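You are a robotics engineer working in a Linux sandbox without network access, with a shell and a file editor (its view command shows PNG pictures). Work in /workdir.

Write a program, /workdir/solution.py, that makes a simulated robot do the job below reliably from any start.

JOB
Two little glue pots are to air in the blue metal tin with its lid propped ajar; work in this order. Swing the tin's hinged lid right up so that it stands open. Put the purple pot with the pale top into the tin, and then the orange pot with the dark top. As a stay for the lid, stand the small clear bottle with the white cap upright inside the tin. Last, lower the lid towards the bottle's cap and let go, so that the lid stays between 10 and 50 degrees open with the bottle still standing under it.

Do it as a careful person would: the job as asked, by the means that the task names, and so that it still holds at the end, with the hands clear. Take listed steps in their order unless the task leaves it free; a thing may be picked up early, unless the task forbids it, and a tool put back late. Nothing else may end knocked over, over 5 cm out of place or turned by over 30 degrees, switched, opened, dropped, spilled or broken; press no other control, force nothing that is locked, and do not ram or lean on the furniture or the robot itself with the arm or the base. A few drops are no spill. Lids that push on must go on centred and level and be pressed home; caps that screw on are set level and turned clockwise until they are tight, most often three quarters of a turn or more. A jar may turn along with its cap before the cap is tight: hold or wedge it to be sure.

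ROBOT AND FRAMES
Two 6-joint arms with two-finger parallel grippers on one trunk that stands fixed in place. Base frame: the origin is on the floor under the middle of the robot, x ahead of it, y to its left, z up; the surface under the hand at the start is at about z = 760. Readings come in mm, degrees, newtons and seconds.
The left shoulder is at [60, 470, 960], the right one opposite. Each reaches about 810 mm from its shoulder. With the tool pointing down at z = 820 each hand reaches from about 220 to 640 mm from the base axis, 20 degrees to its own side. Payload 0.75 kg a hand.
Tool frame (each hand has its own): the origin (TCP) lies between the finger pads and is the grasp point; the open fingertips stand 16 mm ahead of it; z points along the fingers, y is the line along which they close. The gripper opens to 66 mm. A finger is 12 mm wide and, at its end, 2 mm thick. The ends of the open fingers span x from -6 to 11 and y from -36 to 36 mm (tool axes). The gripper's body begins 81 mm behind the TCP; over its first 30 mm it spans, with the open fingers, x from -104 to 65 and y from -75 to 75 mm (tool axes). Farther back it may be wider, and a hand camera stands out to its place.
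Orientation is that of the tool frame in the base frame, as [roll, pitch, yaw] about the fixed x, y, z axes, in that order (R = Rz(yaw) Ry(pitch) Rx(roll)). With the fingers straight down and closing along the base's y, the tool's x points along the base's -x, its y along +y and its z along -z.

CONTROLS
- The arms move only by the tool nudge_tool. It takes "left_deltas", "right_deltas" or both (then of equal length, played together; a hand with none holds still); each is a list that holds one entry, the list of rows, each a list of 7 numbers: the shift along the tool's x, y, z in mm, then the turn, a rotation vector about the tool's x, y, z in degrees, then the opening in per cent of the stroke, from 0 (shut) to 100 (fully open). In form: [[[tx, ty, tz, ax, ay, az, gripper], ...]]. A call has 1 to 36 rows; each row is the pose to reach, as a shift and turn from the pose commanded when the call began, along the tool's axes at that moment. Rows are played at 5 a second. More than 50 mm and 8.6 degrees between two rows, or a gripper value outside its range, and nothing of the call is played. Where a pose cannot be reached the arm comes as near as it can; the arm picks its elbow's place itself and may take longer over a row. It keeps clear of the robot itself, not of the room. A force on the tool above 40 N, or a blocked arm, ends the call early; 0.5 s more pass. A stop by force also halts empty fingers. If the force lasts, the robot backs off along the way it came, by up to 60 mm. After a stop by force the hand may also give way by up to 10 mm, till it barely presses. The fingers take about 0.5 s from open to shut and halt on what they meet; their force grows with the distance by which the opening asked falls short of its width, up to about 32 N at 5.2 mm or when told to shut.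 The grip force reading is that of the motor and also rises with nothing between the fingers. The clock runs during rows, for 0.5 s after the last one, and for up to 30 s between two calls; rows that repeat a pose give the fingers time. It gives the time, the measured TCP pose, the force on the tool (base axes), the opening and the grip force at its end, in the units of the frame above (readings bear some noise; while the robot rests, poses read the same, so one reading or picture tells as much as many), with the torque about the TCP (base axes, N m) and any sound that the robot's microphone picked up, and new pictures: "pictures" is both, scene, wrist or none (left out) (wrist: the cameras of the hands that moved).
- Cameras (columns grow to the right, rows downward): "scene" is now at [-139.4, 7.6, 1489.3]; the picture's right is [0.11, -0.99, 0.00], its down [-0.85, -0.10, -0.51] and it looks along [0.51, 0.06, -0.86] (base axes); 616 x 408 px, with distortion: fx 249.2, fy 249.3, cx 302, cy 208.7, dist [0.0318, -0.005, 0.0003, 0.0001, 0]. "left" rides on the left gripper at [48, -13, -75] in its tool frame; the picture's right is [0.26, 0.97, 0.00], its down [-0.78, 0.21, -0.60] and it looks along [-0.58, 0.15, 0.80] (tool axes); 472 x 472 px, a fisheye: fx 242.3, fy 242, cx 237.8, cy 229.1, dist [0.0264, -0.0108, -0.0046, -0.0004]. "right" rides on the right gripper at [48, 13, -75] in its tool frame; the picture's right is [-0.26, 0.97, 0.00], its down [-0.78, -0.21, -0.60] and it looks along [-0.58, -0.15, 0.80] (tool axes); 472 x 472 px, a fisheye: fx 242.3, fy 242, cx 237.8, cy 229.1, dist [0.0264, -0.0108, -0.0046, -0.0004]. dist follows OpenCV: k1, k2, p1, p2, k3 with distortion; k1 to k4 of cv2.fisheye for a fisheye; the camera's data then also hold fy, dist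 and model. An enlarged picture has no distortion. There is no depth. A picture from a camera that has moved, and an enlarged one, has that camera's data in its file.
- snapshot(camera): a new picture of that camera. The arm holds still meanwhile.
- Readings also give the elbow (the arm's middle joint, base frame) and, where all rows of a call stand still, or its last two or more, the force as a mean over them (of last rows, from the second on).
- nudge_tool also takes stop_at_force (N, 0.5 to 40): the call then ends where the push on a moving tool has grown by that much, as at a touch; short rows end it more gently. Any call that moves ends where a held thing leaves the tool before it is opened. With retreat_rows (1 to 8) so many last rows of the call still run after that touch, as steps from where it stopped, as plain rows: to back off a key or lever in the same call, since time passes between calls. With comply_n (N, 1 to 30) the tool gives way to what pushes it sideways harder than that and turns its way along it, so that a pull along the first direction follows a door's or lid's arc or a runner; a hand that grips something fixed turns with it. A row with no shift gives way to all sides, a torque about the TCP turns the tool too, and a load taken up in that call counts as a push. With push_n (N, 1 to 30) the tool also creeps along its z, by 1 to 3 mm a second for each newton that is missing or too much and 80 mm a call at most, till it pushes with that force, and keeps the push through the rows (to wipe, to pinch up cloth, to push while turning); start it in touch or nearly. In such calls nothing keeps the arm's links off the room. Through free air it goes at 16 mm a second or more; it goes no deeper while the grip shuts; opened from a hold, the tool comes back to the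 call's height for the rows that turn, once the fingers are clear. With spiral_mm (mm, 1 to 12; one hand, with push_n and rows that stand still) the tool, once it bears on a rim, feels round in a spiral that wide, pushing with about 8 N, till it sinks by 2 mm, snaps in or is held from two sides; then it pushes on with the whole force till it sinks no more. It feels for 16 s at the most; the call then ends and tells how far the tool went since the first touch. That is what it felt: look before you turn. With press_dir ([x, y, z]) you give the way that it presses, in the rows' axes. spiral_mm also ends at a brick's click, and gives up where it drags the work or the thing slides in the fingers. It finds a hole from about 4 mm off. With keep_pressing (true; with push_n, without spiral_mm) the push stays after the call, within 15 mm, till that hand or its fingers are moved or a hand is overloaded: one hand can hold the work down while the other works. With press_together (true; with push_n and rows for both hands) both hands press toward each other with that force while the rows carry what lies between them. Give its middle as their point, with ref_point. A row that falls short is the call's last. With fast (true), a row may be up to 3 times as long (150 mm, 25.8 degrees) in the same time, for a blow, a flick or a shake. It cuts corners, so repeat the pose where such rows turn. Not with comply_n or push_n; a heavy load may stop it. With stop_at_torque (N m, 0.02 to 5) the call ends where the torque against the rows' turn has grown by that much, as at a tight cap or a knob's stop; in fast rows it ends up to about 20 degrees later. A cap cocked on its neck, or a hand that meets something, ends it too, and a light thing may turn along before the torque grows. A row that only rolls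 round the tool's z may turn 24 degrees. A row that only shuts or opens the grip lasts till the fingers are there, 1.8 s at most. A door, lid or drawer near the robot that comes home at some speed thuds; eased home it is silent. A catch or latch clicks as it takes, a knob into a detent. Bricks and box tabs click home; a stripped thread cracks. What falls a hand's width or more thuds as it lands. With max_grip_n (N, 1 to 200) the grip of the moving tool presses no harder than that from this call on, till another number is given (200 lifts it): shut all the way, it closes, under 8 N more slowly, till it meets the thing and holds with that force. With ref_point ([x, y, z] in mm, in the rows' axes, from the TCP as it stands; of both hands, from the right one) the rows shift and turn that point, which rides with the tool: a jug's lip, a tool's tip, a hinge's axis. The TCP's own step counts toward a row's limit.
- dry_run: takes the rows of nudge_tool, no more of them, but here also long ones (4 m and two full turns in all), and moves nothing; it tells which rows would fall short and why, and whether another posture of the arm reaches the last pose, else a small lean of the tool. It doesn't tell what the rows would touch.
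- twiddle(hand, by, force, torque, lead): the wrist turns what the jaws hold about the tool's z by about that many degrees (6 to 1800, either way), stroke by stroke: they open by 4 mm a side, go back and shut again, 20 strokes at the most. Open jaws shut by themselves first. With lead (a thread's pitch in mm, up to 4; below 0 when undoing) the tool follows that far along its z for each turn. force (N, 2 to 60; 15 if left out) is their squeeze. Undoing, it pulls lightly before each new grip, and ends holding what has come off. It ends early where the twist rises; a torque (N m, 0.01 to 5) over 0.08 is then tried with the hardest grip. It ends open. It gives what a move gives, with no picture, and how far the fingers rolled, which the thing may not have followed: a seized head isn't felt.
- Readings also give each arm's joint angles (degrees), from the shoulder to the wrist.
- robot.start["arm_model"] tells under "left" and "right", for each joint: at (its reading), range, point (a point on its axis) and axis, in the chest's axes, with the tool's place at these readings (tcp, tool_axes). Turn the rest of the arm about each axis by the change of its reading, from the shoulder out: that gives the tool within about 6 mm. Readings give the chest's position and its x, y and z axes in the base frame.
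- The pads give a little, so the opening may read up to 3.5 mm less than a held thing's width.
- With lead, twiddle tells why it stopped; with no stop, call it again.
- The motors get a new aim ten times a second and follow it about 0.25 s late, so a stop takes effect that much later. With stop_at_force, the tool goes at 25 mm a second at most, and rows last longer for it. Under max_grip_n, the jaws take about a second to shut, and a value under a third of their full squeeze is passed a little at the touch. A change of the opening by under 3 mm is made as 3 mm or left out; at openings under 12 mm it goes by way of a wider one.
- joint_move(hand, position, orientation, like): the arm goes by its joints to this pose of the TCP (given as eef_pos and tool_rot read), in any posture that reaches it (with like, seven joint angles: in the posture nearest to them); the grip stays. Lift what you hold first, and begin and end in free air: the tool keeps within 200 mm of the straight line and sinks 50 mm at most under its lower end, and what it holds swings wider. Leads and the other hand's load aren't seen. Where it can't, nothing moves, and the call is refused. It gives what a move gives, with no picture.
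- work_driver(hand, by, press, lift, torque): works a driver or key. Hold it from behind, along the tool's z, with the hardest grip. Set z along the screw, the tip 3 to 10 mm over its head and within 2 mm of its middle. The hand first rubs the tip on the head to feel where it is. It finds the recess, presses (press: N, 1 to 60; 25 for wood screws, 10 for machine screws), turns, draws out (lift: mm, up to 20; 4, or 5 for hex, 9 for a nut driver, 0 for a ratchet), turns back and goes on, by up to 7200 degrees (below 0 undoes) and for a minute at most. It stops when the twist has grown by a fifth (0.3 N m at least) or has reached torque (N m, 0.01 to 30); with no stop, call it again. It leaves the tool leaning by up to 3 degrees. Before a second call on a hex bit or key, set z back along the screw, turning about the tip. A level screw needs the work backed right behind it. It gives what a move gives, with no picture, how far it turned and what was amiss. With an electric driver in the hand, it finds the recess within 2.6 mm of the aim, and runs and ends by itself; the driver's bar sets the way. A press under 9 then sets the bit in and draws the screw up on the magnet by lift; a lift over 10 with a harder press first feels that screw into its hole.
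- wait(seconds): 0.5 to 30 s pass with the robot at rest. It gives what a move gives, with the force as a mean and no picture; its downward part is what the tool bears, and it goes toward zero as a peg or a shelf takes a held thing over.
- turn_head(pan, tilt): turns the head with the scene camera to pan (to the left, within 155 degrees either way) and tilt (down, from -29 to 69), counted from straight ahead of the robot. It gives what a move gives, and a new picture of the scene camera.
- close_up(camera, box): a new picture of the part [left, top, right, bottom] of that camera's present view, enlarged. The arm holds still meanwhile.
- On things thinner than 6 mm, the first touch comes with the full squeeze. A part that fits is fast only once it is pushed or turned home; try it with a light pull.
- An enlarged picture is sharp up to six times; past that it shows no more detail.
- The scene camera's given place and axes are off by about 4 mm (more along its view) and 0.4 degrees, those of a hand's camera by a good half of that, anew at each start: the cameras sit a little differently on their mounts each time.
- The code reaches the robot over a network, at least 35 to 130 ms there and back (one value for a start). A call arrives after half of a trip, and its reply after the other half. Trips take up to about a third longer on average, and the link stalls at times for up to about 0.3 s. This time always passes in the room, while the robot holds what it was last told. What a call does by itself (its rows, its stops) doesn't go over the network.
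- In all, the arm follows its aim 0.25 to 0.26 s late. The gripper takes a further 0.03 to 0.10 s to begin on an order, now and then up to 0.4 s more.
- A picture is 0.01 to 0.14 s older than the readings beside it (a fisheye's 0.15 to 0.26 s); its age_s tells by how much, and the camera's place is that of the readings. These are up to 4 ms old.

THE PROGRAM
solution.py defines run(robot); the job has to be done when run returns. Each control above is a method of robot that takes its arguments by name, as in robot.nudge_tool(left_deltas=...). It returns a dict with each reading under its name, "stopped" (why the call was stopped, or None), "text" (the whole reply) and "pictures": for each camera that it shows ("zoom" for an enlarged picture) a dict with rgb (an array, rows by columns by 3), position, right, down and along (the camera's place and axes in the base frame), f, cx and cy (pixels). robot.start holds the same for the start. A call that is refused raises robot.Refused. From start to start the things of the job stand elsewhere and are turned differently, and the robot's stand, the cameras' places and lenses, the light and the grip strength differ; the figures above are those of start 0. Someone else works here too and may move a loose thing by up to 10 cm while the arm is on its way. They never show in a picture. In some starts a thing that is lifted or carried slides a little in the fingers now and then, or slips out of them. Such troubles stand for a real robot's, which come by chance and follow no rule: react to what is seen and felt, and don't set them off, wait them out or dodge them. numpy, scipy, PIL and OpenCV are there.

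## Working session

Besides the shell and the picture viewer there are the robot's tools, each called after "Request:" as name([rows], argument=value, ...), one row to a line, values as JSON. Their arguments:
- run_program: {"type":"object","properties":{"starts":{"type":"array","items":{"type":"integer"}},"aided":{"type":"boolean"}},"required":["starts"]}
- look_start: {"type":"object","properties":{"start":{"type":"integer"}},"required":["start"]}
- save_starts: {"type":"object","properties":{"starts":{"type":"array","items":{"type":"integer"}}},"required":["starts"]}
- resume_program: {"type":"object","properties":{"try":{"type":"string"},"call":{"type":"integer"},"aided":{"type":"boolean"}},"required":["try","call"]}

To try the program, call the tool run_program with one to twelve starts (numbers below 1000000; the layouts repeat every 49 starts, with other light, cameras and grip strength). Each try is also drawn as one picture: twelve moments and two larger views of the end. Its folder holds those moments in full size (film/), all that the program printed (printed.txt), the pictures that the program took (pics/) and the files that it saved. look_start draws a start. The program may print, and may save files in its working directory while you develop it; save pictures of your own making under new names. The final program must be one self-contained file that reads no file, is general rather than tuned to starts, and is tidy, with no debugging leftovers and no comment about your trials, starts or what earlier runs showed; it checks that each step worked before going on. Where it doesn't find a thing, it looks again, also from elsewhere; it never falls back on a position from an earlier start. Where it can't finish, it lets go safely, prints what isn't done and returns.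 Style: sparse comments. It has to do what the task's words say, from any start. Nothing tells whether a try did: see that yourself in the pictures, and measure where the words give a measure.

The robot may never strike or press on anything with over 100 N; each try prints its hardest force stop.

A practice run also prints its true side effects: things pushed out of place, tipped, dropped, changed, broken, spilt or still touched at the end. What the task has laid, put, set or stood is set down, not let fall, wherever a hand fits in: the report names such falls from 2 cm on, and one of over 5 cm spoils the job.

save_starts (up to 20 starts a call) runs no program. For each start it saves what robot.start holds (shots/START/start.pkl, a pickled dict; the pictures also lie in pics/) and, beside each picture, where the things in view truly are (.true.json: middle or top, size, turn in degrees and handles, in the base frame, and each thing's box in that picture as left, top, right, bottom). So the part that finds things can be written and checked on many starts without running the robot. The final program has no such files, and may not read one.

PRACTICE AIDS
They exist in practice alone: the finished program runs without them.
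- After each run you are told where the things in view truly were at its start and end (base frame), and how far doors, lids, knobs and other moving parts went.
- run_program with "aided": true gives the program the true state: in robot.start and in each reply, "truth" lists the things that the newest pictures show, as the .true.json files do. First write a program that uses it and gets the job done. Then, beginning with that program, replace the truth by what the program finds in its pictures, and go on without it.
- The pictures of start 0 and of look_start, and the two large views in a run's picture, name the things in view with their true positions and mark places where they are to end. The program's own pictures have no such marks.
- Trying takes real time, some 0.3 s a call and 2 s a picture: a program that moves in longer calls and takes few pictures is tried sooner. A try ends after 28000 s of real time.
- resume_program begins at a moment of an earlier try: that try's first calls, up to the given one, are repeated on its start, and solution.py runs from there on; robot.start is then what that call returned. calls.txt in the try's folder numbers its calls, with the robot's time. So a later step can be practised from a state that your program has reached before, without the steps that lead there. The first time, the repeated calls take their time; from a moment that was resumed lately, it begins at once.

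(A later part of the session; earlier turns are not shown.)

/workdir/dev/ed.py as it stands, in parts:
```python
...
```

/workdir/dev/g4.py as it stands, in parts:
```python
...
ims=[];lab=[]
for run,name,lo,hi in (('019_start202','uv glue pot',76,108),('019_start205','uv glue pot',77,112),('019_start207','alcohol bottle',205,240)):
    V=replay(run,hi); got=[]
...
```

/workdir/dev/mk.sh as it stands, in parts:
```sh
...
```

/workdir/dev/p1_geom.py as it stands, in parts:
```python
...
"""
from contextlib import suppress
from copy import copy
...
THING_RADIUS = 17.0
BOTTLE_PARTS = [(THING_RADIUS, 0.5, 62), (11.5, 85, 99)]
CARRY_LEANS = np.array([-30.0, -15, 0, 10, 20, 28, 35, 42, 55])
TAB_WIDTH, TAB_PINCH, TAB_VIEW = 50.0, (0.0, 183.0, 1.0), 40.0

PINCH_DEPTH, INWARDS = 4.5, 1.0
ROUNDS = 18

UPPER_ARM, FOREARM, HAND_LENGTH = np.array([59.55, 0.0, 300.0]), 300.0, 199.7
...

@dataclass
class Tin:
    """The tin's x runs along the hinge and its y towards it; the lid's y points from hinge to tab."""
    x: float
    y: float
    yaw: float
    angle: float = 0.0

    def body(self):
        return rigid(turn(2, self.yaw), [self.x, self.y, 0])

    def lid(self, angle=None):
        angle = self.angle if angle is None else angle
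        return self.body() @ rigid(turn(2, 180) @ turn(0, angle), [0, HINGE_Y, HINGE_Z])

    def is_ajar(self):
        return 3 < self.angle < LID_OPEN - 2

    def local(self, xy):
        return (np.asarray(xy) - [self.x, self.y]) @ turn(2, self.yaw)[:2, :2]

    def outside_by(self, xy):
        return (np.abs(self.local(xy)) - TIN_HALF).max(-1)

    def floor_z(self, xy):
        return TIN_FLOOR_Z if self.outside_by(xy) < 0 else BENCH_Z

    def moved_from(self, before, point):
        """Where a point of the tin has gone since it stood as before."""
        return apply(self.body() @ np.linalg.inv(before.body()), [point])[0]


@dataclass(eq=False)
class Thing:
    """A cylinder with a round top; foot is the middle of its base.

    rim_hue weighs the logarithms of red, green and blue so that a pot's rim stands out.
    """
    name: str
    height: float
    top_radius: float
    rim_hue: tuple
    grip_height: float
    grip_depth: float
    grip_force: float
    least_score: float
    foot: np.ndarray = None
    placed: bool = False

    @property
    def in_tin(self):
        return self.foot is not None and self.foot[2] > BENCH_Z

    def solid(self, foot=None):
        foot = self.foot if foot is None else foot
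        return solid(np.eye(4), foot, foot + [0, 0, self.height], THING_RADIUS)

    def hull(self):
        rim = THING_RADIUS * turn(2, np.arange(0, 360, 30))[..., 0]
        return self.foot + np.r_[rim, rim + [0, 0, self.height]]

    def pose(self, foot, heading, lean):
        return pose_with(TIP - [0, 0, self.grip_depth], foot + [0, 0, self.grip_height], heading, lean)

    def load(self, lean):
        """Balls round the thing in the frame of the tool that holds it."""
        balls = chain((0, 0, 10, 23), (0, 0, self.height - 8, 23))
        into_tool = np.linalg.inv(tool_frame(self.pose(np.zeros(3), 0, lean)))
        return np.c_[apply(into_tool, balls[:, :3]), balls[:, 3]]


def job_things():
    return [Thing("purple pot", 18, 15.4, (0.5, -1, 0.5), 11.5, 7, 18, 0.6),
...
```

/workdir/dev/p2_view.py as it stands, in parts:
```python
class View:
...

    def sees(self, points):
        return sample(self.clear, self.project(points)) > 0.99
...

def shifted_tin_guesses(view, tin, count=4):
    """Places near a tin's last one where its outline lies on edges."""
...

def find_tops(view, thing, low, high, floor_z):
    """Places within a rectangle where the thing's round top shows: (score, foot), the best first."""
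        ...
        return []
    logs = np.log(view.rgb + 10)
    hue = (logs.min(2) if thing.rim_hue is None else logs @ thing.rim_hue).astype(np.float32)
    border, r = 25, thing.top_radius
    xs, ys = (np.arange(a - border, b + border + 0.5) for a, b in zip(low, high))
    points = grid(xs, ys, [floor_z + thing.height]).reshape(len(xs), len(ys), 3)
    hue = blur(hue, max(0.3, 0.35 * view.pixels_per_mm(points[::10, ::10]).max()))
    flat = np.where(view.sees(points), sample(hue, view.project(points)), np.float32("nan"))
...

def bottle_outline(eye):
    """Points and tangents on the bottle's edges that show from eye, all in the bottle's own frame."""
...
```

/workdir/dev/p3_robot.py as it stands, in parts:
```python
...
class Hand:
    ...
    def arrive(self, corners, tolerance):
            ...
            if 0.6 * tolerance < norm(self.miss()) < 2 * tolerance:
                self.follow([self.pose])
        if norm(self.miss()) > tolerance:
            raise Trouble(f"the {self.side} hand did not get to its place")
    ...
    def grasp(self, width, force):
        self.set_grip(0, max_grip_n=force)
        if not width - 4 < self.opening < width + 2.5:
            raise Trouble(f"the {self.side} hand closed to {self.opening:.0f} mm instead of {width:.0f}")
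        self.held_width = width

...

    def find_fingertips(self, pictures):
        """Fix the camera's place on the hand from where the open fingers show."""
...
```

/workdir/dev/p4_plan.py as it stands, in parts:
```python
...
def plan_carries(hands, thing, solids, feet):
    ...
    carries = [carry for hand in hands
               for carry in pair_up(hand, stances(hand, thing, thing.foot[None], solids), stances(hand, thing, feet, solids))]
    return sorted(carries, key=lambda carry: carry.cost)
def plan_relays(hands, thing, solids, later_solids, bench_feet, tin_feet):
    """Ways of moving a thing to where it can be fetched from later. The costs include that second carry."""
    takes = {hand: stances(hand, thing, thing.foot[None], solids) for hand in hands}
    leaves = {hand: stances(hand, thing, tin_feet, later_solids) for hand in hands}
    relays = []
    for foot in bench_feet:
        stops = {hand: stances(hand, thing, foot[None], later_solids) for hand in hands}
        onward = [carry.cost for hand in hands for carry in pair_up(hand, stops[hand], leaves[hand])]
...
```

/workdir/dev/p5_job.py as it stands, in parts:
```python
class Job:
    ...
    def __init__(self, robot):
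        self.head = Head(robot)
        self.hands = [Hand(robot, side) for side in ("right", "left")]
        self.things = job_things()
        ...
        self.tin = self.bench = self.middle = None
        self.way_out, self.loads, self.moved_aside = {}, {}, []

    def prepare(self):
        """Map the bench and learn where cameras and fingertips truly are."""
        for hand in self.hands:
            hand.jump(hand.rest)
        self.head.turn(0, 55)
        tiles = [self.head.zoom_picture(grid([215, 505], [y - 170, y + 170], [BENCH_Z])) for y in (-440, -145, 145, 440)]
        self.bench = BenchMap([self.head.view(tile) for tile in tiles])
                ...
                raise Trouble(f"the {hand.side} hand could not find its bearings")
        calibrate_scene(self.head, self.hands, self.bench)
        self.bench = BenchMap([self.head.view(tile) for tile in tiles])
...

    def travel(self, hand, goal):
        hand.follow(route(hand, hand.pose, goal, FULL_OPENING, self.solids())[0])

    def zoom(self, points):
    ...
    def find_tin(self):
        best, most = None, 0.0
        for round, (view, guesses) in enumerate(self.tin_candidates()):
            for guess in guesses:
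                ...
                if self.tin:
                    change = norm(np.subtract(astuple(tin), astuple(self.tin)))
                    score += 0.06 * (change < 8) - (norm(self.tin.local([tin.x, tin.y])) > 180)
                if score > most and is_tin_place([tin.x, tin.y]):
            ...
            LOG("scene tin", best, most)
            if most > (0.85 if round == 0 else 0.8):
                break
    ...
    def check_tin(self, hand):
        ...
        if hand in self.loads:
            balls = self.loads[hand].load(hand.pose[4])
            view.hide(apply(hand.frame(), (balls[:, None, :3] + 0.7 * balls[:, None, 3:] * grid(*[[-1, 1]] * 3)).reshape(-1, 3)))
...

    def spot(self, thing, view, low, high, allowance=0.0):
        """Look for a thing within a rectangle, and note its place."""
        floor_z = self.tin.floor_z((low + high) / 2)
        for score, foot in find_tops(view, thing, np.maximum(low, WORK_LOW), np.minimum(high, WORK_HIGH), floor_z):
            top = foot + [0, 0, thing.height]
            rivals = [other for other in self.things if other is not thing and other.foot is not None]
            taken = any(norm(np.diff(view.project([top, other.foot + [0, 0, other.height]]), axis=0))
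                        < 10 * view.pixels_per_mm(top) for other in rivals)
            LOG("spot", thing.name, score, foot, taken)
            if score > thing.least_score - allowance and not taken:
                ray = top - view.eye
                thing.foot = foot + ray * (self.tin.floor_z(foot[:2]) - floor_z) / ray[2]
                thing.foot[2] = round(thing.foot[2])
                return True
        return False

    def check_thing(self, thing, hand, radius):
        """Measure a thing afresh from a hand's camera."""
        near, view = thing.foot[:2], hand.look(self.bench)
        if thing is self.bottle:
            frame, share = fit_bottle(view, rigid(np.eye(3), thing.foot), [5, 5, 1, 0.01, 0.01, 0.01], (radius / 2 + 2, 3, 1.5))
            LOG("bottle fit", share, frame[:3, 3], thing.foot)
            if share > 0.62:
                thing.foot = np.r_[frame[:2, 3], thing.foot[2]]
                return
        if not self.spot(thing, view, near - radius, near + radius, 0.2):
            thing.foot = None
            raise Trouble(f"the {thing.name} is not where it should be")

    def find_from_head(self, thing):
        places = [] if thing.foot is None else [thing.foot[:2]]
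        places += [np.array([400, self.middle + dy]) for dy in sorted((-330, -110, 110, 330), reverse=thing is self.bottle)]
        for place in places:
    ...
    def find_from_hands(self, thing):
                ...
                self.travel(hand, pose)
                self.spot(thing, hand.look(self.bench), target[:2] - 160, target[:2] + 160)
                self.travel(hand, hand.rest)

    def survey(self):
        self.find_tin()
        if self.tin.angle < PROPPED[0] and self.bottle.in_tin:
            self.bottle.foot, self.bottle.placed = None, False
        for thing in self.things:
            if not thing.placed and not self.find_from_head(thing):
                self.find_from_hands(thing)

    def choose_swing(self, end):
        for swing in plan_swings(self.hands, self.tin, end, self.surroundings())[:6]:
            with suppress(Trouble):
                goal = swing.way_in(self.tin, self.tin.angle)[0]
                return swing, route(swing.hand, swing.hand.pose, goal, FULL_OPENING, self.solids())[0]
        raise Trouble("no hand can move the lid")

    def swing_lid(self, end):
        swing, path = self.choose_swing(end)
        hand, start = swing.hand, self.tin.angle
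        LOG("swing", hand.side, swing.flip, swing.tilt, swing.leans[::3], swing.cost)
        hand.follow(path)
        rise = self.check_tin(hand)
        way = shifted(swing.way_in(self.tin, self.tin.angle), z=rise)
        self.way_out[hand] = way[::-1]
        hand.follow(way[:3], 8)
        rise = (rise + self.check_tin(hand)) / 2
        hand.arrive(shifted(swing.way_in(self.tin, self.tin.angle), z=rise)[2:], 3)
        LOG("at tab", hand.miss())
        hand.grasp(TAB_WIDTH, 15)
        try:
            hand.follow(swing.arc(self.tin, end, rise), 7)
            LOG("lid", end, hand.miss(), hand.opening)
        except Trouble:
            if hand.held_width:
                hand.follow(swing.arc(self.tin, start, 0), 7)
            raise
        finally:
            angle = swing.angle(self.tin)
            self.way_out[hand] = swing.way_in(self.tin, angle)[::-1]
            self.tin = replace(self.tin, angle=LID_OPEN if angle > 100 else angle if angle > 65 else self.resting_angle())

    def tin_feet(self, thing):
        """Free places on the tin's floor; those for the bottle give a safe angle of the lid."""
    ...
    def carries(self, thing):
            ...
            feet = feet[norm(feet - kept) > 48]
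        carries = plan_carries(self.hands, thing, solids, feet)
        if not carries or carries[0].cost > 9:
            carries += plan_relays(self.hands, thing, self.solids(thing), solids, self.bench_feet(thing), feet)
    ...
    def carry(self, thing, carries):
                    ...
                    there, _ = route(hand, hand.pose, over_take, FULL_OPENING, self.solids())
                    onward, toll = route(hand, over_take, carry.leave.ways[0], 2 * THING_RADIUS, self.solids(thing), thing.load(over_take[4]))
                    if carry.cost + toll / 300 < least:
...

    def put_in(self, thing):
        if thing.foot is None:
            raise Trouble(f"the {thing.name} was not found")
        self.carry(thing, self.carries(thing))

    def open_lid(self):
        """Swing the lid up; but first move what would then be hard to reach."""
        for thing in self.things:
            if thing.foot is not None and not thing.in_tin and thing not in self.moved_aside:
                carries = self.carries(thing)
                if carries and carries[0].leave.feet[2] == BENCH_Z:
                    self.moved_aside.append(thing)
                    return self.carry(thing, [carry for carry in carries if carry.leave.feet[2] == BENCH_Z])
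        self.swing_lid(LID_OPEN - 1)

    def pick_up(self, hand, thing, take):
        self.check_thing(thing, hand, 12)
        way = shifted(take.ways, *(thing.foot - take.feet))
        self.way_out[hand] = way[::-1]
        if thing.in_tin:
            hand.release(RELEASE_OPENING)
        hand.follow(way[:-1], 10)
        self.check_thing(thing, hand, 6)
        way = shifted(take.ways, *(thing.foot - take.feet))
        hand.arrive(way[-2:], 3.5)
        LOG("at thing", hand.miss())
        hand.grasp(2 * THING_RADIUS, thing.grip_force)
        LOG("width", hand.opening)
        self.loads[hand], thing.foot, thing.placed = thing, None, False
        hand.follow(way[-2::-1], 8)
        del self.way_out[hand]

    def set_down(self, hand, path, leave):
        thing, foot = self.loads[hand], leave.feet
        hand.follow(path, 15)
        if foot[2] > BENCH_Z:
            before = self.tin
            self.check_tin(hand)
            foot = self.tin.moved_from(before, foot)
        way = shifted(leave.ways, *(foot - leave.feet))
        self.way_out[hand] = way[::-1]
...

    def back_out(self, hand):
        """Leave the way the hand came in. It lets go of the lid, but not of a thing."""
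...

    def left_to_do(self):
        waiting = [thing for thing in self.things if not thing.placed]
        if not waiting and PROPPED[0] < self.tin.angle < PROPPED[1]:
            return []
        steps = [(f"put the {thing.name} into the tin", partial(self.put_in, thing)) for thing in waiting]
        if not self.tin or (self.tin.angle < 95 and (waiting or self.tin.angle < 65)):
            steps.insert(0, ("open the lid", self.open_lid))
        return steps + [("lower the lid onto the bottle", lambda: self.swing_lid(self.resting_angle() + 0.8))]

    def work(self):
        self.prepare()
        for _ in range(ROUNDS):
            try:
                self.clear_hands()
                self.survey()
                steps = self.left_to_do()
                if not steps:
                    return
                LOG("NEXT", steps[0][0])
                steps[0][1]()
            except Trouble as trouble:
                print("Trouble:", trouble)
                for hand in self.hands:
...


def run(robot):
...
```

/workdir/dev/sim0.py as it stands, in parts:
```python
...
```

```bash
cd /workdir/dev && mkdir -p bak1 && cp p[1-5]_*.py bak1/ && python - <<'E'
from ed import *
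sub('p1_geom.py',[
("""BOTTLE_PARTS = [(THING_RADIUS, 0.5, 62), (11.5, 85, 99)]
CARRY_LEANS = np.array([-30.0, -15, 0, 10, 20, 28, 35, 42, 55])
""","""CARRY_LEANS = np.array([-42.0, -30, -15, 0, 10, 20, 28, 35, 42, 48, 55])
"""),
(between('p1_geom.py','@dataclass(eq=False)\nclass Thing',None),'''@dataclass(eq=False)
class Thing:
    """A round thing made of parts (radius, from, to). Its foot is the point of the floor under its grip.

    rim_hue weighs the logarithms of red, green and blue so that a pot's rim stands out.
    When it has fallen, its axis is tipped from the vertical towards a heading.
    """
    name: str
    parts: list
    top_radius: float
    rim_hue: tuple
    grip_height: float
    grip_depth: float
    grip_force: float
    least_score: float
    foot: np.ndarray = None
    tipped: float = 0.0
    heading: float = 0.0
    placed: bool = False

    @property
    def height(self):
        return self.parts[-1][2]

    @property
    def in_tin(self):
        return self.foot is not None and self.foot[2] > BENCH_Z

    def grip_point(self, foot):
        return foot + [0, 0, np.abs(turn(1, self.tipped)[2]) @ [THING_RADIUS, 0, self.grip_height]]

    def frame(self):
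        R = turn(2, self.heading) @ turn(1, self.tipped)
        along = self.grip_height if self.tipped < 135 else self.height - self.grip_height
        return rigid(R, self.grip_point(self.foot) - along * R[:, 2])

    def righted(self):
        """The thing after a carry, which turns it upright by a quarter turn at most."""
        return replace(self, tipped=90.0 * (self.tipped > 135))

    def solid(self):
        return solid(self.frame(), (0, 0, 0), (0, 0, self.height), THING_RADIUS)

    def top_rim(self):
        return apply(self.frame(), THING_RADIUS * turn(2, np.arange(0, 360, 30))[..., 0] + [0, 0, self.height])

    def pose(self, foot, heading, lean):
        return pose_with(TIP - [0, 0, self.grip_depth], self.grip_point(foot), heading, lean)

    def load(self, lean):
        """Balls round the thing in the frame of the tool that will set it down with this lean."""
        balls = chain((0, 0, 10, 23), (0, 0, self.height - 8, 23))
        into_tool = np.linalg.inv(tool_frame(replace(self, tipped=0).pose(np.zeros(3), 0, lean)))
        return np.c_[apply(into_tool, balls[:, :3]), balls[:, 3]]


def job_things():
    pot, bottle = [(THING_RADIUS, 0.3, 18)], [(THING_RADIUS, 0.5, 62), (11.5, 85, 99)]
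    return [Thing("purple pot", pot, 15.4, (0.5, -1, 0.5), 11.5, 7, 18, 0.6),
            Thing("orange pot", pot, 15.4, (1, -0.75, -0.25), 11.5, 7, 18, 0.6),
            Thing("bottle", bottle, 11.2, None, 57, 12, 15, 0.82)]


''')])
sub('p2_view.py',[
(between('p2_view.py','def shifted_tin_guesses','def find_tops'),'''def edge_maps(view, spread):
    """How strongly edges of eight directions stand out."""
    image = blur(np.log(view.rgb + 20), 1)
    slopes = [np.clip(cv2.Sobel(image, -1, *d) / 0.3, -1, 1) for d in ((1, 0), (0, 1))]
    edges = [blur(norm(np.cos(a) * slopes[0] + np.sin(a) * slopes[1]).astype(np.float32), spread)
             for a in np.arange(8) * np.pi / 8]
    return np.array(edges) - np.mean(edges, 0)


def best_shift(view, edges, points, tangents, reach, step):
    """The level shift that lays an outline best onto edges, and its score."""
    shifts = grid(*[np.arange(-reach, reach + 1, step)] * 2, [0])
    sector = np.round(bearing(edge_normals(view, points, tangents)[1]) / 22.5).astype(int) % 8
    uv = np.clip(view.project(points + shifts[:, None]), 0, np.array(view.clear.shape[::-1]) - 1).astype(int)
    score = edges[sector, uv[..., 1], uv[..., 0]].mean(1)
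    return shifts[score.argmax()], score.max()


def best_of(scored, count):
    return [item for _, item in sorted(scored, key=lambda pair: -pair[0])[:count]]


def shifted_tin_guesses(view, tin):
    """Places near a tin's last one where its outline lies on edges."""
    edges = edge_maps(view, 3 * view.pixels_per_mm([tin.x, tin.y, TIN_RIM_Z]))
    outline, guesses = tin_outline(tin, view.eye)[0], []
    for yaw in tin.yaw + np.arange(-30, 31, 3):
        (dx, dy, _), score = best_shift(view, edges, *outline(replace(tin, yaw=yaw)), 114.0, 6)
        guesses.append((score, Tin(tin.x + dx, tin.y + dy, yaw, tin.angle)))
    return best_of(guesses, 4)


def hue_map(view, thing):
    logs = np.log(view.rgb + 10)
    return (logs.min(2) if thing.rim_hue is None else logs @ thing.rim_hue).astype(np.float32)


'''),
("""    logs = np.log(view.rgb + 10)
    hue = (logs.min(2) if thing.rim_hue is None else logs @ thing.rim_hue).astype(np.float32)
    border""","    border"),
("hue = blur(hue, max(0.3,","hue = blur(hue_map(view, thing), max(0.3,"),
(between('p2_view.py','def bottle_outline',None),'''def thing_outline(thing, eye):
    """The edges that show from eye: a function of the thing's state."""
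    eye = apply(np.linalg.inv(thing.frame()), [eye])[0]
    outward = turn(2, np.arange(0, 360, 10))[..., 0]
    parts = []
    for radius, low, high in thing.parts:
        facing = outward @ eye > radius
        arcs = [(low, facing | (eye[2] < low))] + [(high, facing | (eye[2] > high))] * (high == thing.height)
        for height, shows in arcs:
            parts.append(np.stack([(radius - 0.3) * outward + [0, 0, height], outward @ turn(2, 90).T])[:, shows])
        if norm(eye[:2]) > 2 * radius:
            for side in (-1, 1):
                edge = radius * turn(2, bearing(eye) + side * np.degrees(np.arccos(radius / norm(eye[:2]))))[:, 0]
                parts.append(line_points(edge + [0, 0, low], edge + [0, 0, high], 2.5))
    points, tangents = np.concatenate(parts, 1)
    return lambda state: (apply(state.frame(), points), tangents @ state.frame()[:3, :3].T)


def fit_thing(view, guess, reaches):
    """Refine where and how a thing lies. Gives the share of its edges that was found, and the thing."""
    def state(x):
        return replace(guess, foot=x[:3], tipped=x[3], heading=x[4])

    def model(x):
        outline = thing_outline(state(x), view.eye)
        return lambda x: outline(state(x))

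    slack = np.array([5, 5, 1, 8 if guess.tipped % 90 else 0.01, 10])
    x, in_view, found = fit_edges(view, model, [*guess.foot, guess.tipped, guess.heading], slack, reaches)
    x[2:4] = guess.foot[2], np.clip(round(x[3]), 0, max(guess.tipped, 90))
    return found.sum() / max(in_view.sum(), 0.5 * len(found)), state(x)


def find_fallen(view, thing, low, high, floor_z):
    """Ways in which the thing may lie within a rectangle: (score, thing), the best first."""
    places = grid(*(np.arange(a, b, 2) for a, b in zip(low, high)), [BENCH_Z + THING_RADIUS])
    places = places[view.sees(places)]
    if not len(places):
        return []
    scale, hue = np.median(view.pixels_per_mm(places)), hue_map(view, thing)
    tint, edges = hue - blur(hue, 30 * scale), edge_maps(view, 1.5 * scale)
    strength, found = sample(blur(tint, 6 * scale), view.project(places)), []
    is_pot = thing.rim_hue is not None
    ways = grid([90] if is_pot else [25, 45, 65, 90], np.arange(0, 360, 15)).tolist() + [(180 * is_pot, 0)]
    while len(found) < 8 and strength.max() > 0.12:
        place, guesses = places[strength.argmax()], []
        strength[norm(places - place) < 30] = 0
        for tipped, heading in ways:
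            guess = replace(thing, foot=np.array([0, 0, floor_z(place[:2])]), tipped=tipped, heading=heading)
            mark = apply(guess.frame(), [(0, 0, thing.height - 8)])[0]
            guess.foot = guess.foot + view.at_height(place, mark[2]) - mark
            shift, score = best_shift(view, edges, *thing_outline(guess, view.eye)(guess), 10, 2)
            guess.foot += shift
            top_shows = apply(np.linalg.inv(guess.frame()), [view.eye])[0, 2] > thing.height / 2
            face = view.project(apply(guess.frame(), [(0, 0, thing.height * top_shows)]))
            if not is_pot or top_shows != (sample(tint, face)[0] > 0.25):
                guesses.append((score, guess))
        found += [fit_thing(view, guess, (4, 2.5, 1.5)) for guess in best_of(guesses, 2)]
    return sorted(found, key=lambda hit: -hit[0])


'''),
("""    def sees(self, points):""","""    def at_height(self, point, z):
        \"\"\"The point at another height that shows in the same place.\"\"\"
        return point + (point - self.eye) * (z - point[2]) / (point[2] - self.eye[2])

    def sees(self, points):"""),
])
sub('p4_plan.py',[
(between('p4_plan.py','@dataclass\nclass Stances','@dataclass\nclass Carry'),'''@dataclass
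class Stances:
    """Ways down to a grip on a thing, each with the thing's foot, the lean for setting it down and a cost."""
    feet: np.ndarray
    ways: np.ndarray
    leans: np.ndarray
    costs: np.ndarray

    def __getitem__(self, index):
        return Stances(self.feet[index], self.ways[index], self.leans[index], self.costs[index])

    def leaning(self, lean):
        return self[self.leans == lean]


def stances(hand, thing, solids, feet=None):
    """Ways of taking a thing from where it is or, with feet, of leaving it at one of those places."""
    tipping = min(thing.tipped, 90) * (feet is None)
    thing, feet = (thing, thing.foot[None]) if feet is None else (thing.righted(), feet)
    in_tin = (feet[:, 2] > BENCH_Z).all()
    opening, rise = (RELEASE_OPENING, 85) if in_tin else (FULL_OPENING, 45 + thing.height / 4)
    aligned = 0 < tipping and thing.tipped < 135
    index, heading, lean = grid(np.arange(len(feet)), np.arange(0, 360, 180 if aligned else 15), CARRY_LEANS).T
    feet, sense = feet[index.astype(int)], np.where(aligned & (heading > 0), -1, 1)
    poses = unwound(hand.shoulder, thing.pose(feet, heading + aligned * thing.heading, lean - sense * tipping))
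    risk = risks(hand, poses, opening, solids)
    feet, poses, lean, risk = (part[np.isfinite(risk)] for part in (feet, poses, lean, risk))
    awkward = (poses[:, 4] / 30) ** 2 + (hand.posture(poses)[0][:, 5] / 130) ** 2
    near, options = shifted(poses, z=8), []
    for far in [shifted(near, z=rise)] + [backed(near, rise)] * (not in_tin):
        ways = np.stack([far, (2 * far + near) / 3, (far + 2 * near) / 3, near, poses], 1)
        worst = np.maximum(risks(hand, far, opening, solids, None, TRAVEL_RADIUS), risks(hand, ways[:, 1:3], opening, solids).max(1))
        options.append((feet, ways, lean, np.maximum(risk, worst) + awkward))
    found = Stances(*map(np.concatenate, zip(*options)))
    return found[np.isfinite(found.costs)]


'''),
("pair_up(hand, stances(hand, thing, thing.foot[None], solids), stances(hand, thing, feet, solids))]","pair_up(hand, stances(hand, thing, solids), stances(hand, thing, solids, feet))]"),
("""    takes = {hand: stances(hand, thing, thing.foot[None], solids) for hand in hands}
    leaves = {hand: stances(hand, thing, tin_feet, later_solids) for hand in hands}""","""    takes = {hand: stances(hand, thing, solids) for hand in hands}
    leaves = {hand: stances(hand, thing, later_solids, tin_feet) for hand in hands}"""),
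("stances(hand, thing, foot[None], later_solids)","stances(hand, thing, later_solids, foot[None])"),
])
E
grep -n "hull()\|\.hull\b\|fit_bottle\|stances(" p*.py
```

```text
p4_plan.py:238:def stances(hand, thing, solids, feet=None):
p4_plan.py:283:               for carry in pair_up(hand, stances(hand, thing, solids), stances(hand, thing, solids, feet))]
p4_plan.py:289:    takes = {hand: stances(hand, thing, solids) for hand in hands}
p4_plan.py:290:    leaves = {hand: stances(hand, thing, later_solids, tin_feet) for hand in hands}
p4_plan.py:293:        stops = {hand: stances(hand, thing, later_solids, foot[None]) for hand in hands}
p5_job.py:140:            frame, share = fit_bottle(view, rigid(np.eye(3), thing.foot), [5, 5, 1, 0.01, 0.01, 0.01], (radius / 2 + 2, 3, 1.5))
p5_job.py:160:        top = thing.hull()[12:]
p5_job.py:315:        leaves = stances(hand, thing, self.bench_feet(thing), self.solids()).leaning(lean)
```

```bash
cd /workdir/dev && ./mk.sh && cat > t21.py <<'E'
from sim0 import *
for n in map(int,sys.argv[1:]):
    hands,tin,P=layout(n)
    S=room_solids(tin.y,520)+[solid(np.eye(4),[*P[k],760],[*P[k],h],17) for k,h in(('purple',778),('orange',778),('bottle',859))]
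    def f(t):
        o=[plan_swings(hands,replace(t,angle=a),b,S) for a,b in((0,104),(105,20))]
        return ' '.join(f'{s[0].hand.side[0]}{abs(s[0].tilt):.0f}/{s[0].cost:.1f}' if s else 'none' for s in o)
    print(n,int(tin.x),int(tin.y),int(tin.yaw),f(tin))
    print('   ',' | '.join(f'{a}: '+f(replace(tin,x=tin.x+25*np.cos(np.radians(a)),y=tin.y+25*np.sin(np.radians(a)))) for a in (90,135,180,225,270)),flush=True)
E
python t21.py 17 26 44 35 18 33 12 14; grep -E "^2(2[5-9]|3[0-9]) " ../runs/019_start207/log.txt | cut -c1-130
```

```text
17 427 -60 56 r8/3.9 l0/2.1
    90: none l0/1.7 | 135: r8/3.9 l0/1.5 | 180: r4/2.2 l0/1.8 | 225: r4/1.7 r4/1.5 | 270: r4/2.2 r4/2.0
26 463 -15 -143 l0/2.0 l8/4.5
    90: l0/1.3 l0/1.0 | 135: l0/1.3 l0/1.1 | 180: l0/1.5 l0/1.2 | 225: l8/4.0 l8/4.0 | 270: l8/5.1 l8/4.8
44 420 -66 56 r4/3.0 l0/2.2
    90: r8/4.9 l0/1.7 | 135: r4/3.1 l0/1.6 | 180: r4/1.6 r4/1.5 | 225: r4/1.4 r4/1.2 | 270: r4/1.6 r4/1.4
35 409 -73 61 r4/1.7 r4/1.4
    90: r8/3.5 l0/1.7 | 135: r4/2.1 l0/1.7 | 180: r0/1.3 r0/1.1 | 225: r0/1.0 r0/0.8 | 270: r0/0.9 r0/0.7
18 471 -52 -161 r4/3.7 r4/2.6
    90: l0/1.8 l0/1.8 | 135: l0/1.6 l0/1.5 | 180: l0/1.9 r4/1.5 | 225: r4/2.3 r4/1.5 | 270: r4/2.9 r4/2.1
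33 442 3 103 r4/4.0 r0/1.5
    90: l4/3.0 l0/1.6 | 135: l4/2.7 l0/1.4 | 180: r0/2.8 r0/1.3 | 225: r0/2.4 r0/1.1 | 270: r0/2.6 r0/1.2
12 445 -31 173 l0/2.2 r0/1.1
    90: r0/3.7 l0/1.0 | 135: none l0/0.9 | 180: l0/1.7 r0/0.9 | 225: r0/1.8 r0/0.9 | 270: r0/2.0 r0/0.9
14 452 -95 -171 r0/1.5 r0/0.7
    90: r0/1.8 r0/0.9 | 135: r0/1.5 r0/0.7 | 180: r0/1.2 r0/0.6 | 225: r0/1.1 r0/0.6 | 270: r0/1.2 r0/0.6
225 spot bottle 0.59 [ 565.6 -373.   760. ] False
225 spot bottle 0.56 [ 567.1 -416.7  760. ] False
225 spot bottle 0.48 [ 466.9 -368.7  760. ] False
227 spot bottle 1.00 [425.7 -76.4 764. ] True
227 spot bottle 0.62 [477.8 -38.9 764. ] False
227 spot bottle 0.42 [ 459.1 -174.6  764. ] False
230 spot bottle 1.00 [ 429.6 -139.8  760. ] True
230 spot bottle 0.44 [ 430.9 -210.   760. ] False
230 spot bottle 0.38 [ 457.6 -156.9  760. ] False
233 spot bottle 0.98 [488.4  44.6 760. ] False
234 NEXT put the bottle into the tin
234 carry bottle left 10.64 [489.1  43.9 822.1 -45.   28.    0. ] [467.7 -25.5 826.1 -75.   28.    0. ] 3 921.03
237 bottle fit 0.52 [484.4  43.3 759.8] [488.4  44.6 760. ]
237 spot bottle 0.73 [477.4  46.7 760. ] False
238   T alcohol bottle [495.0, 60.0, 803.0]  44
239 bottle fit 0.63 [476.3  48.8 758.8] [477.4  46.7 760. ]
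```

```bash
cd /workdir/runs && grep -h "bottle fit" 01[689]*/log.txt | awk '{print $4}' | sort -n | head -24 | tr '\n' ' '; echo; grep -c "bottle fit" 01[689]*/log.txt | awk -F: '{s+=$2}END{print s}'; grep "bottle fit 0.[0-6]" 01[689]*/log.txt | cut -c1-110; echo; grep -h "scene tin" 01[89]*/log.txt | sed 's/.*,\(.*\)) .*/\1/' | awk '$1>60' | sort -n | uniq -c
```

```text
0.28 0.48 0.52 0.63 0.74 0.74 0.77 0.79 0.80 0.81 0.81 0.82 0.83 0.83 0.84 0.84 0.84 0.84 0.84 0.85 0.85 0.86 0.86 0.87 
103
019_start207/log.txt:237 bottle fit 0.52 [484.4  43.3 759.8] [488.4  44.6 760. ]
019_start207/log.txt:239 bottle fit 0.63 [476.3  48.8 758.8] [477.4  46.7 760. ]
019_start207/log.txt:257 bottle fit 0.28 [468.9  46.1 760.2] [476.3  48.8 760. ]
019_start207/log.txt:259 bottle fit 0.48 [492.1  50.7 758.8] [488.8  50.6 760. ]

      1 97.7
      2 97.8
      1 97.9
    130 105.0
```

```bash
cd /workdir/dev && python - <<'E'
from ed import *
f='p5_job.py'
sub(f,[
("""        self.way_out, self.loads, self.moved_aside = {}, {}, []
""","""        self.way_out, self.loads, self.tries = {}, {}, Counter()
"""),
(between(f,"        for hand in self.hands:\n            side, pictures","        calibrate_scene("),"""        for hand in self.hands:
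            if not (hand.find_bearings(self.bench, 0) or hand.find_bearings(self.bench, 50)):
                raise Trouble(f"the {hand.side} hand could not find its bearings")
"""),
("""        for hand in self.hands:
            if hand.is_resting():
                hand.follow([(340,""","""        if all(hand.is_resting() for hand in self.hands):
            for hand in self.hands:
                hand.follow([(340,"""),
("for round, (view, guesses) in enumerate(self.tin_candidates()):","for looks, (view, guesses) in enumerate(self.tin_candidates()):"),
("""                    change = norm(np.subtract(astuple(tin), astuple(self.tin)))
                    score += 0.06 * (change < 8) - (norm""","""                    score += 0.06 * tin.is_like(self.tin) - (norm"""),
("if most > (0.85 if round == 0 else 0.8):","if most > (0.8 if looks else 0.85):"),
("balls = self.loads[hand].load(hand.pose[4])","balls = Thing.load(*self.loads[hand])"),
(between(f,"    def spot(self","    def find_from_head"),'''    def spot(self, thing, view, low, high, allowance=0.0):
        """Look for the top of a standing thing within a rectangle, and note its place."""
        floor_z = self.tin.floor_z((low + high) / 2)
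        for score, foot in find_tops(view, thing, np.maximum(low, WORK_LOW), np.minimum(high, WORK_HIGH), floor_z):
            top = foot + [0, 0, thing.height]
            rivals = [other.top_rim().mean(0) for other in self.things if other is not thing and other.foot is not None]
            taken = any(norm(view.at_height(rival, top[2]) - top) < 10 for rival in rivals)
            LOG("spot", thing.name, score, foot, taken)
            if score > thing.least_score - allowance and not taken:
                floor_z = self.tin.floor_z(foot[:2])
                thing.foot, thing.tipped = np.r_[view.at_height(top, floor_z + thing.height)[:2], floor_z], 0.0
                return True
        return False

    def spot_closely(self, thing, view, low, high, allowance=0.0):
        """Look for a thing with a hand's camera, whether it stands or has fallen."""
        if self.spot(thing, view, low, high, allowance) and (thing is not self.bottle or thing.adopt(*fit_thing(view, thing, 5))):
            return
        thing.foot = None
        for share, guess in find_fallen(view, thing, np.maximum(low - 60, WORK_LOW), np.minimum(high + 60, WORK_HIGH), self.tin.floor_z)[:1]:
            LOG("fallen", thing.name, share, guess.foot, guess.tipped, guess.heading)
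            thing.adopt(share - 0.05, guess)

    def check_thing(self, thing, hand, radius):
        """Measure a thing afresh from a hand's camera."""
        before, view = copy(thing), hand.look(self.bench)
        if not ((thing.tipped or thing is self.bottle) and thing.adopt(*fit_thing(view, thing, radius / 2 + 2))):
            self.spot_closely(thing, view, before.foot[:2] - radius, before.foot[:2] + radius, 0.2)
        if thing.foot is None or norm(thing.foot - before.foot) > 1.5 * radius or norm(thing.axis() - before.axis()) > 0.4:
            raise Trouble(f"the {thing.name} is not where it should be")

'''),
("top = thing.hull()[12:]\n        return any(behind_box(box, *(apply(np.linalg.inv(frame), p) for p in ([eye], top))).any()",
 "return any(behind_box(box, *(apply(np.linalg.inv(frame), p) for p in ([eye], thing.top_rim()))).any()"),
("self.spot(thing, hand.look(self.bench), target[:2] - 160, target[:2] + 160)","self.spot_closely(thing, hand.look(self.bench), target[:2] - 160, target[:2] + 160)"),
(between(f,"    def survey(self)","    def tin_feet"),'''    def survey(self):
        """Find the tin, and those things that the scene camera can tell something new about."""
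        self.find_tin()
        if self.tin.angle < PROPPED[0] and self.bottle.placed:
            self.bottle.foot, self.bottle.placed = None, False
        for thing in self.things:
            put_away = thing.in_tin and not (thing is self.bottle and self.tin.angle > 65)
            if thing.foot is None or not (put_away or thing.tipped):
                if not self.find_from_head(thing):
                    self.find_from_hands(thing)
                thing.placed &= thing.in_tin and not thing.tipped

    def choose_swing(self, end):
        for swing in plan_swings(self.hands, self.tin, end, self.surroundings())[:6]:
            with suppress(Trouble):
                goal = swing.way_in(self.tin, self.tin.angle)[0]
                return swing, route(swing.hand, swing.hand.pose, goal, FULL_OPENING, self.solids())[0]
        raise Trouble("no hand can move the lid")

    def pinch_tab(self, end):
        """Take hold of the lid for a swing to an angle. Gives the swing and the tab's seeming rise."""
        swing, path = self.choose_swing(end)
        hand = swing.hand
        LOG("swing", hand.side, swing.flip, swing.tilt, swing.leans[::3], swing.cost)
        hand.follow(path)
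        rise = self.check_tin(hand)
        way = shifted(swing.way_in(self.tin, self.tin.angle), z=rise)
        self.way_out[hand] = way[::-1]
        hand.follow(way[:3], 8)
        rise = (rise + self.check_tin(hand)) / 2
        hand.arrive(shifted(swing.way_in(self.tin, self.tin.angle), z=rise)[2:], 3)
        LOG("at tab", hand.miss())
        hand.grasp(TAB_WIDTH, 15)
        return swing, rise

    def swing_lid(self, end):
        swing, rise = self.pinch_tab(end)
        hand = swing.hand
        try:
            hand.follow(swing.arc(self.tin, end, rise), 7)
            LOG("lid", end, hand.miss(), hand.opening)
        except Trouble:
            if hand.held_width and swing.angle(self.tin) < 95:
                hand.follow(swing.arc(self.tin, self.tin.angle, 0), 7)
            raise
        finally:
            angle = swing.angle(self.tin)
            self.way_out[hand] = swing.way_in(self.tin, angle)[::-1]
            self.tin = replace(self.tin, angle=LID_OPEN if angle > 100 else angle if angle > 65 else self.resting_angle())

    def easier_place(self):
        """A place close by where the tin's lid would be much easier to reach, if there is one."""
        def awkwardness(tin):
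            plans = [plan_swings(self.hands, replace(tin, angle=a), b, self.surroundings()) for a, b in ((0, LID_OPEN), (LID_OPEN, 20))]
            return sum(swings[0].cost if swings else 20 for swings in plans)

        now = awkwardness(self.tin)
        if now < 4.5:
            return None
        shifts = TIN_SLIDE * turn(2, np.arange(90, 271, 45))[:, :2, 0]
        tins = [replace(self.tin, x=self.tin.x + dx, y=self.tin.y + dy) for dx, dy in shifts]
        feet = np.array([thing.foot[:2] for thing in self.things if thing.foot is not None and not thing.in_tin]).reshape(-1, 2)
        options = [(now - awkwardness(tin), tin) for tin in tins if (tin.outside_by(feet) > 45).all()]
        return best_of(options + [(1.5, None)], 1)[0]

    def slide_tin(self, to):
        """Draw the shut tin along by its tab."""
        dx, dy = to.x - self.tin.x, to.y - self.tin.y
        hand = self.pinch_tab(0.0)[0].hand
        self.way_out[hand] = shifted(self.way_out[hand], dx, dy)
        hand.follow([shifted(hand.pose, dx, dy)], 3)
        self.move_tin(replace(self.tin, x=self.tin.x + dx, y=self.tin.y + dy))

    def open_lid(self):
        """Swing the lid up; but first move what would then be hard to reach."""
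        if not self.tin.angle and not self.tries["slide"] and (place := self.easier_place()):
            self.slide_tin(place)
            self.tries["slide"] += 1
            return
        for thing in self.things:
            if thing.foot is not None and not thing.in_tin and not self.tries["aside", thing]:
                carries = self.carries(thing)
                if carries and carries[0].leave.feet[2] == BENCH_Z:
                    self.tries["aside", thing] += 1
                    return self.carry(thing, [carry for carry in carries if carry.leave.feet[2] == BENCH_Z])
        self.tries["swing"] += 1
        self.swing_lid(LID_OPEN - 1)

'''),
("""        carries = plan_carries(self.hands, thing, solids, feet)
        if not""","""        carries = [] if thing.righted().tipped else plan_carries(self.hands, thing, solids, feet)
        if not"""),
("thing.load(over_take[4]))","thing.load(carry.take.leans))"),
(between(f,"    def put_in(self","    def back_out"),'''    def put_in(self, thing):
        """A thing that has dropped into the tin is set down afresh, unless it cannot be got at there."""
        if thing.foot is None:
            raise Trouble(f"the {thing.name} was not found")
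        self.tries["again", thing] += thing.in_tin
        if thing.in_tin and self.tries["again", thing] > 3 and not (thing is self.bottle and thing.tipped):
            thing.placed = True
        else:
            self.carry(thing, self.carries(thing))

    def pick_up(self, hand, thing, take):
        planned = copy(thing)

        def aimed_way(radius):
            self.check_thing(thing, hand, radius)
            shift = thing.grip_point(thing.foot) - planned.grip_point(planned.foot)
            return take.ways + np.r_[shift, wrap(thing.heading - planned.heading) * (0 < thing.tipped < 135), 0, 0]

        way = aimed_way(12)
        self.way_out[hand] = way[::-1]
        if thing.in_tin:
            hand.release(RELEASE_OPENING)
        hand.follow(way[:-1], 10)
        way = aimed_way(6)
        hand.arrive(way[-2:], 3.5)
        LOG("at thing", hand.miss())
        hand.grasp(2 * THING_RADIUS, thing.grip_force)
        LOG("width", hand.opening)
        self.loads[hand], thing.foot, thing.placed = (thing, take.leans), None, False
        hand.follow(way[-2::-1], 8)
        del self.way_out[hand]

    def set_down(self, hand, path, leave):
        thing, foot, before = self.loads[hand][0], leave.feet, self.tin
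        hand.follow(path, 15)
        if foot[2] > BENCH_Z:
            try:
                self.check_tin(hand)
            except Trouble:
                self.find_tin()
                if not self.tin.is_like(before):
                    raise
            foot = self.tin.moved_from(before, foot)
        way = shifted(leave.ways, *(foot - leave.feet))
        self.way_out[hand] = way[::-1]
        hand.follow(way[:-1], 10)
        hand.follow([shifted(way[-1], z=-1)], 3)
        LOG("at floor", hand.miss(), hand.opening)
        hand.release(RELEASE_OPENING)
        thing.foot, thing.tipped, thing.heading = foot, thing.righted().tipped, way[-1, 3]
        self.back_out(hand)
        self.check_thing(thing, hand, 15)
        thing.placed = thing.in_tin

    def put_aside(self, hand):
        """Set down on the bench what a hand still holds."""
        with suppress(Trouble):
            self.find_tin()
        thing, lean = self.loads[hand]
        leaves = stances(hand, thing, self.solids(), self.bench_feet(thing)).leaning(lean)
        for k in np.argsort(leaves.costs + norm((leaves.ways[:, 0] - hand.pose) * POSE_SCALE) / 100)[:1]:
            self.set_down(hand, self.way_to(hand, leaves[k].ways[0], 2 * THING_RADIUS, thing.load(lean)), leaves[k])

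'''),
("""    def travel(self, hand, goal):
        hand.follow(route(hand, hand.pose, goal, FULL_OPENING, self.solids())[0])
""",'''    def way_to(self, hand, goal, opening=FULL_OPENING, load=None):
        """A clear path. A hand that has got too near to something first rises clear of it."""
        for rise in 0, 30, 80:
            with suppress(Trouble):
                return route(hand, shifted(hand.pose, z=rise), goal, opening, self.solids(), load)[0]
        raise Trouble(f"no clear way for the {hand.side} hand")

    def travel(self, hand, goal):
        hand.follow(self.way_to(hand, goal))
'''),
(between(f,"    def left_to_do",None),'''    def left_to_do(self):
        """The steps that are still open, by name."""
        angle = self.tin.angle if self.tin else 0.0
        waiting = [thing for thing in self.things if not thing.placed]
        steps = {}
        if angle < ((100 if self.tries["swing"] < 3 else 85) if waiting else 65):
            steps["open the lid"] = self.open_lid
        steps |= {f"put the {thing.name} into the tin": partial(self.put_in, thing) for thing in waiting}
        steps["lower the lid onto the bottle"] = lambda: self.swing_lid(self.resting_angle() + 0.8)
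        return steps if waiting or not PROPPED[0] < angle < PROPPED[1] else {}

    def work(self):
        """Go on until all is done or one step has been tried too often."""
        name = None
        while self.tries[name] < MOST_TRIES:
            name = "look round"
            try:
                self.clear_hands()
                self.survey()
                if not self.left_to_do():
                    return
                name, step = next(iter(self.left_to_do().items()))
                LOG("NEXT", name)
                step()
            except (Trouble, self.robot.Refused) as trouble:
                print(f"Trying to {name}: {trouble}.")
                for hand in self.hands:
                    hand.bad_poses += [hand.pose] * (not hand.is_resting())
            self.tries[name] += 1
        self.clear_hands()
        self.survey()


def run(robot):
    job = Job(robot)
    try:
        job.prepare()
        job.work()
    except (Trouble, robot.Refused) as trouble:
        print(f"Giving up: {trouble}.")
    left = job.left_to_do()
    print(f"Not done: {'; '.join(left)}." if left else f"Done: the lid rests on the bottle, {job.tin.angle:.0f} degrees open.")
'''),
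("""        self.head = Head(robot)
""","""        self.robot, self.head = robot, Head(robot)
"""),
])
sub('p1_geom.py',[
("from contextlib import suppress","from collections import Counter\nfrom contextlib import suppress"),
("ROUNDS = 18\n","TIN_SLIDE = 25.0\nMOST_TRIES = 8\n"),
("""    def local(self, xy):""","""    def is_like(self, other):
        return norm(np.subtract(astuple(self), astuple(other))) < 8

    def local(self, xy):"""),
("""    def righted(self):""",'''    def axis(self):
        return self.frame()[:3, 2]

    def adopt(self, share, fitted):
        """Take over the place of a fitted outline, if enough of it was found."""
        LOG("fit", self.name, share, fitted.foot, fitted.tipped, fitted.heading)
        if share > 0.68:
            self.foot, self.tipped, self.heading = fitted.foot, fitted.tipped * (fitted.tipped > 10), fitted.heading
        return share > 0.68

    def righted(self):'''),
])
sub('p2_view.py',[
("def fit_thing(view, guess, reaches):","def fit_thing(view, guess, reach):"),
("guess.heading], slack, reaches)","guess.heading], slack, (reach, 3, 1.5))"),
("fit_thing(view, guess, (4, 2.5, 1.5))","fit_thing(view, guess, 4)"),
])
sub('p3_robot.py',[
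('''    def find_fingertips(self, pictures):''','''    def find_bearings(self, bench, outwards):
        """Look at the bench from several poses to learn the arm's errors. Tells whether that worked."""
        side, pictures = np.sign(self.shoulder[1]), []
        for x, y, z, swivel, lean in SIGHTING_POSES:
            place = np.array([x, side * (y + outwards), z])
            self.follow([(*place, bearing(place - self.shoulder) - side * swivel, lean, 0)], 25)
            pictures.append(self.picture())
            self.sight(pictures[-1], bench)
        self.follow([self.rest], 25)
        return len(self.sightings) > 2 and self.find_fingertips(pictures)

    def find_fingertips(self, pictures):'''),
("""                self.follow([self.pose])
""","""                self.step(np.array([self.pose] * 4))
"""),
("""        self.set_grip(0, max_grip_n=force)
        if not width""","""        self.set_grip(0, max_grip_n=force)
        if norm(self.miss()) > 3.5:
            raise Trouble(f"the {self.side} hand drifted as it closed")
        if not width"""),
])
E
./mk.sh && python -c "import lib" && sed -i 's/LOG("spot"/LOG("spot"/' p5_job.py && sed -i "s/^import sys; sys.path/import sys; sys.path/" sim0.py && grep -q "lib.LOG" sim0.py || sed -i 's/^from lib import \*$/from lib import *\nimport lib; lib.LOG=lambda *a:None/' sim0.py; sed -i 's/s.middle=s.tin.y/s.middle=s.tin.y; s.tries=Counter()/' t19.py; python t19.py 8 10 17
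cat > g5.py <<'E'
from replay import *
for run,name,k,lo,hi in (('019_start202','uv glue pot',0,76,108),('019_start205','uv glue pot',0,77,112),('019_start207','alcohol bottle',2,205,260)):
    V=replay(run,hi)
    for i,(cam,v,T,h) in V.items():
        if i<lo or cam=='scene': continue
        c=np.array(T[name]['centre'],float); tin=Tin(*T['cash tin']['centre'][:2],T['cash tin']['yaw'],105.); t0=time.time()
        out=[]
        for j,th in enumerate(job_things()):
            f=find_fallen(v,th,np.maximum(v.eye[:2]-220,WORK_LOW),np.minimum(v.eye[:2]+220,WORK_HIGH),tin.floor_z)
            out.append('*'*(j==k)+(f'{f[0][0]:.2f} {f[0][1].foot[:2].round()} {f[0][1].tipped:.0f}/{f[0][1].heading:.0f}' if f else '-'))
        print(run[4:],i,c[:2],T[name].get('tilt'),int(v.sees(c[None])[0]),' | '.join(out),'%.1fs'%(time.time()-t0),flush=True)
E
python g5.py
```

```text
8 136 8.0r 13.1r 1.3l t12
10 162 12.8r 17.9rR 1.3l t19
17 56 3.2r 4.3r 7.6l t9
start202 86 [ 405. -332.] 180 1 *0.71 [ 401. -331.] 180/4 | 0.69 [ 495. -350.] 90/172 | 0.67 [471. -95.] 28/229 2.1s
start202 89 [ 405. -332.] 180 1 *0.98 [ 402. -330.] 180/3 | 0.67 [ 250. -336.] 90/341 | 0.57 [ 540. -458.] 43/133 2.1s
start202 93 [ 405. -332.] 180 0 *- | 0.66 [335. -39.] 90/299 | 0.64 [520. 179.] 68/258 1.8s
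start202 98 [ 405. -332.] 180 0 *- | 0.64 [ 238. -252.] 90/1 | 0.59 [ 245. -345.] 46/89 1.8s
start202 102 [ 405. -332.] 180 0 *0.67 [ 399. -351.] 90/253 | 0.49 [ 291. -621.] 90/7 | 0.67 [ 388. -370.] 42/244 2.0s
start202 105 [ 405. -332.] 180 0 *0.46 [217. 143.] 90/240 | 0.41 [260.  66.] 90/67 | 0.62 [519. 137.] 38/115 1.9s
start205 89 [393.  12.] 90 1 *0.72 [217.  89.] 90/178 | 0.51 [386.  11.] 90/105 | 0.64 [397.  18.] 24/44 2.0s
start205 94 [393.  12.] 90 0 *0.12 [396.  20.] 90/13 | 0.66 [503. -99.] 90/180 | 0.83 [ 532. -296.] 27/120 1.7s
start205 98 [393.  12.] 90 0 *0.63 [404. 233.] 90/9 | 0.66 [411. 145.] 90/325 | 0.80 [396. 230.] 0/8 1.8s
start205 102 [393.  12.] 90 1 *0.54 [213. 105.] 180/0 | 0.67 [ 326. -148.] 90/135 | 0.56 [381. 149.] 27/213 1.8s
start205 106 [393.  12.] 90 0 *0.92 [ 405. -474.] 90/-1 | 0.48 [ 325. -515.] 90/20 | 0.58 [ 414. -437.] 45/45 2.2s
start205 109 [393.  12.] 90 0 *0.70 [216. 302.] 90/158 | 0.51 [495. 206.] 90/90 | 0.75 [402. 251.] 25/84 1.9s
start207 217 [494.  61.] 44 1 - | 0.81 [ 399. -124.] 90/173 | *0.76 [ 396. -126.] 0/21 1.6s
start207 220 [494.  61.] 44 1 - | 0.82 [488.  28.] 90/228 | *0.75 [494.  36.] 45/148 1.4s
start207 227 [494.  61.] 44 0 - | 0.90 [ 415. -122.] 180/16 | *1.00 [425. -77.] 0/-18 1.7s
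start207 230 [494.  61.] 44 0 - | 0.93 [422. -74.] 180/-11 | *0.68 [ 485. -166.] 45/252 1.7s
start207 233 [494.  61.] 44 1 0.41 [253. 107.] 90/40 | 0.72 [387.  64.] 90/298 | *1.00 [489.  25.] 29/94 1.8s
start207 237 [494.  61.] 44 1 - | 0.96 [422. -75.] 180/15 | *0.87 [509.  22.] 44/144 1.7s
start207 239 [495.  60.] 44 1 - | 0.62 [488.  46.] 90/152 | *0.78 [524.  31.] 65/151 1.4s
start207 252 [494.  60.] 43 1 - | 0.81 [ 400. -123.] 90/172 | *0.82 [ 399. -126.] 0/-25 1.7s
start207 257 [494.  60.] 43 1 - | 0.99 [421. -76.] 180/15 | *1.00 [433. -34.] 53/71 1.7s
start207 259 [494.  60.] 43 1 - | 0.67 [472.  73.] 90/347 | *0.65 [496.  51.] 66/267 1.7s
```

```bash
cd /workdir/dev && python - <<'E'
from replay import *
V=replay('019_start207',260)
T=V[237][2]; print(T['alcohol bottle']); print(T['lid'])
ims=[];lab=[]
for i in (220,233,237,239):
    cam,v,T,h=V[i]; tin=Tin(*T['cash tin']['centre'][:2],T['cash tin']['yaw'],105.)
    c=np.array(T['alcohol bottle']['centre'],float)
    f=find_fallen(v,job_things()[2],c[:2]-70,c[:2]+70,tin.floor_z)
    g=f[0][1]; k=2.2/v.pixels_per_mm(c)
    ims.append(crop(draw(v,thing_outline(g,v.eye)(g)[0],scale=k),v,c,180,k)); lab.append(f'{i} {f[0][0]:.2f}')
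save(ims,4,lab)
E
```

```text
{'name': 'alcohol bottle', 'centre': [494.0, 61.0, 803.0], 'size': [34.0, 34.0, 96.0], 'yaw': -4.0, 'tilt': 44, 'foot_top_z': [756.0, 851.0]}
{'name': 'lid', 'centre': [489.0, 30.0, 836.0], 'size': [23.0, 23.0, 14.0], 'yaw': -4.0, 'tilt': 44, 'foot_top_z': [822.0, 849.0]}
```

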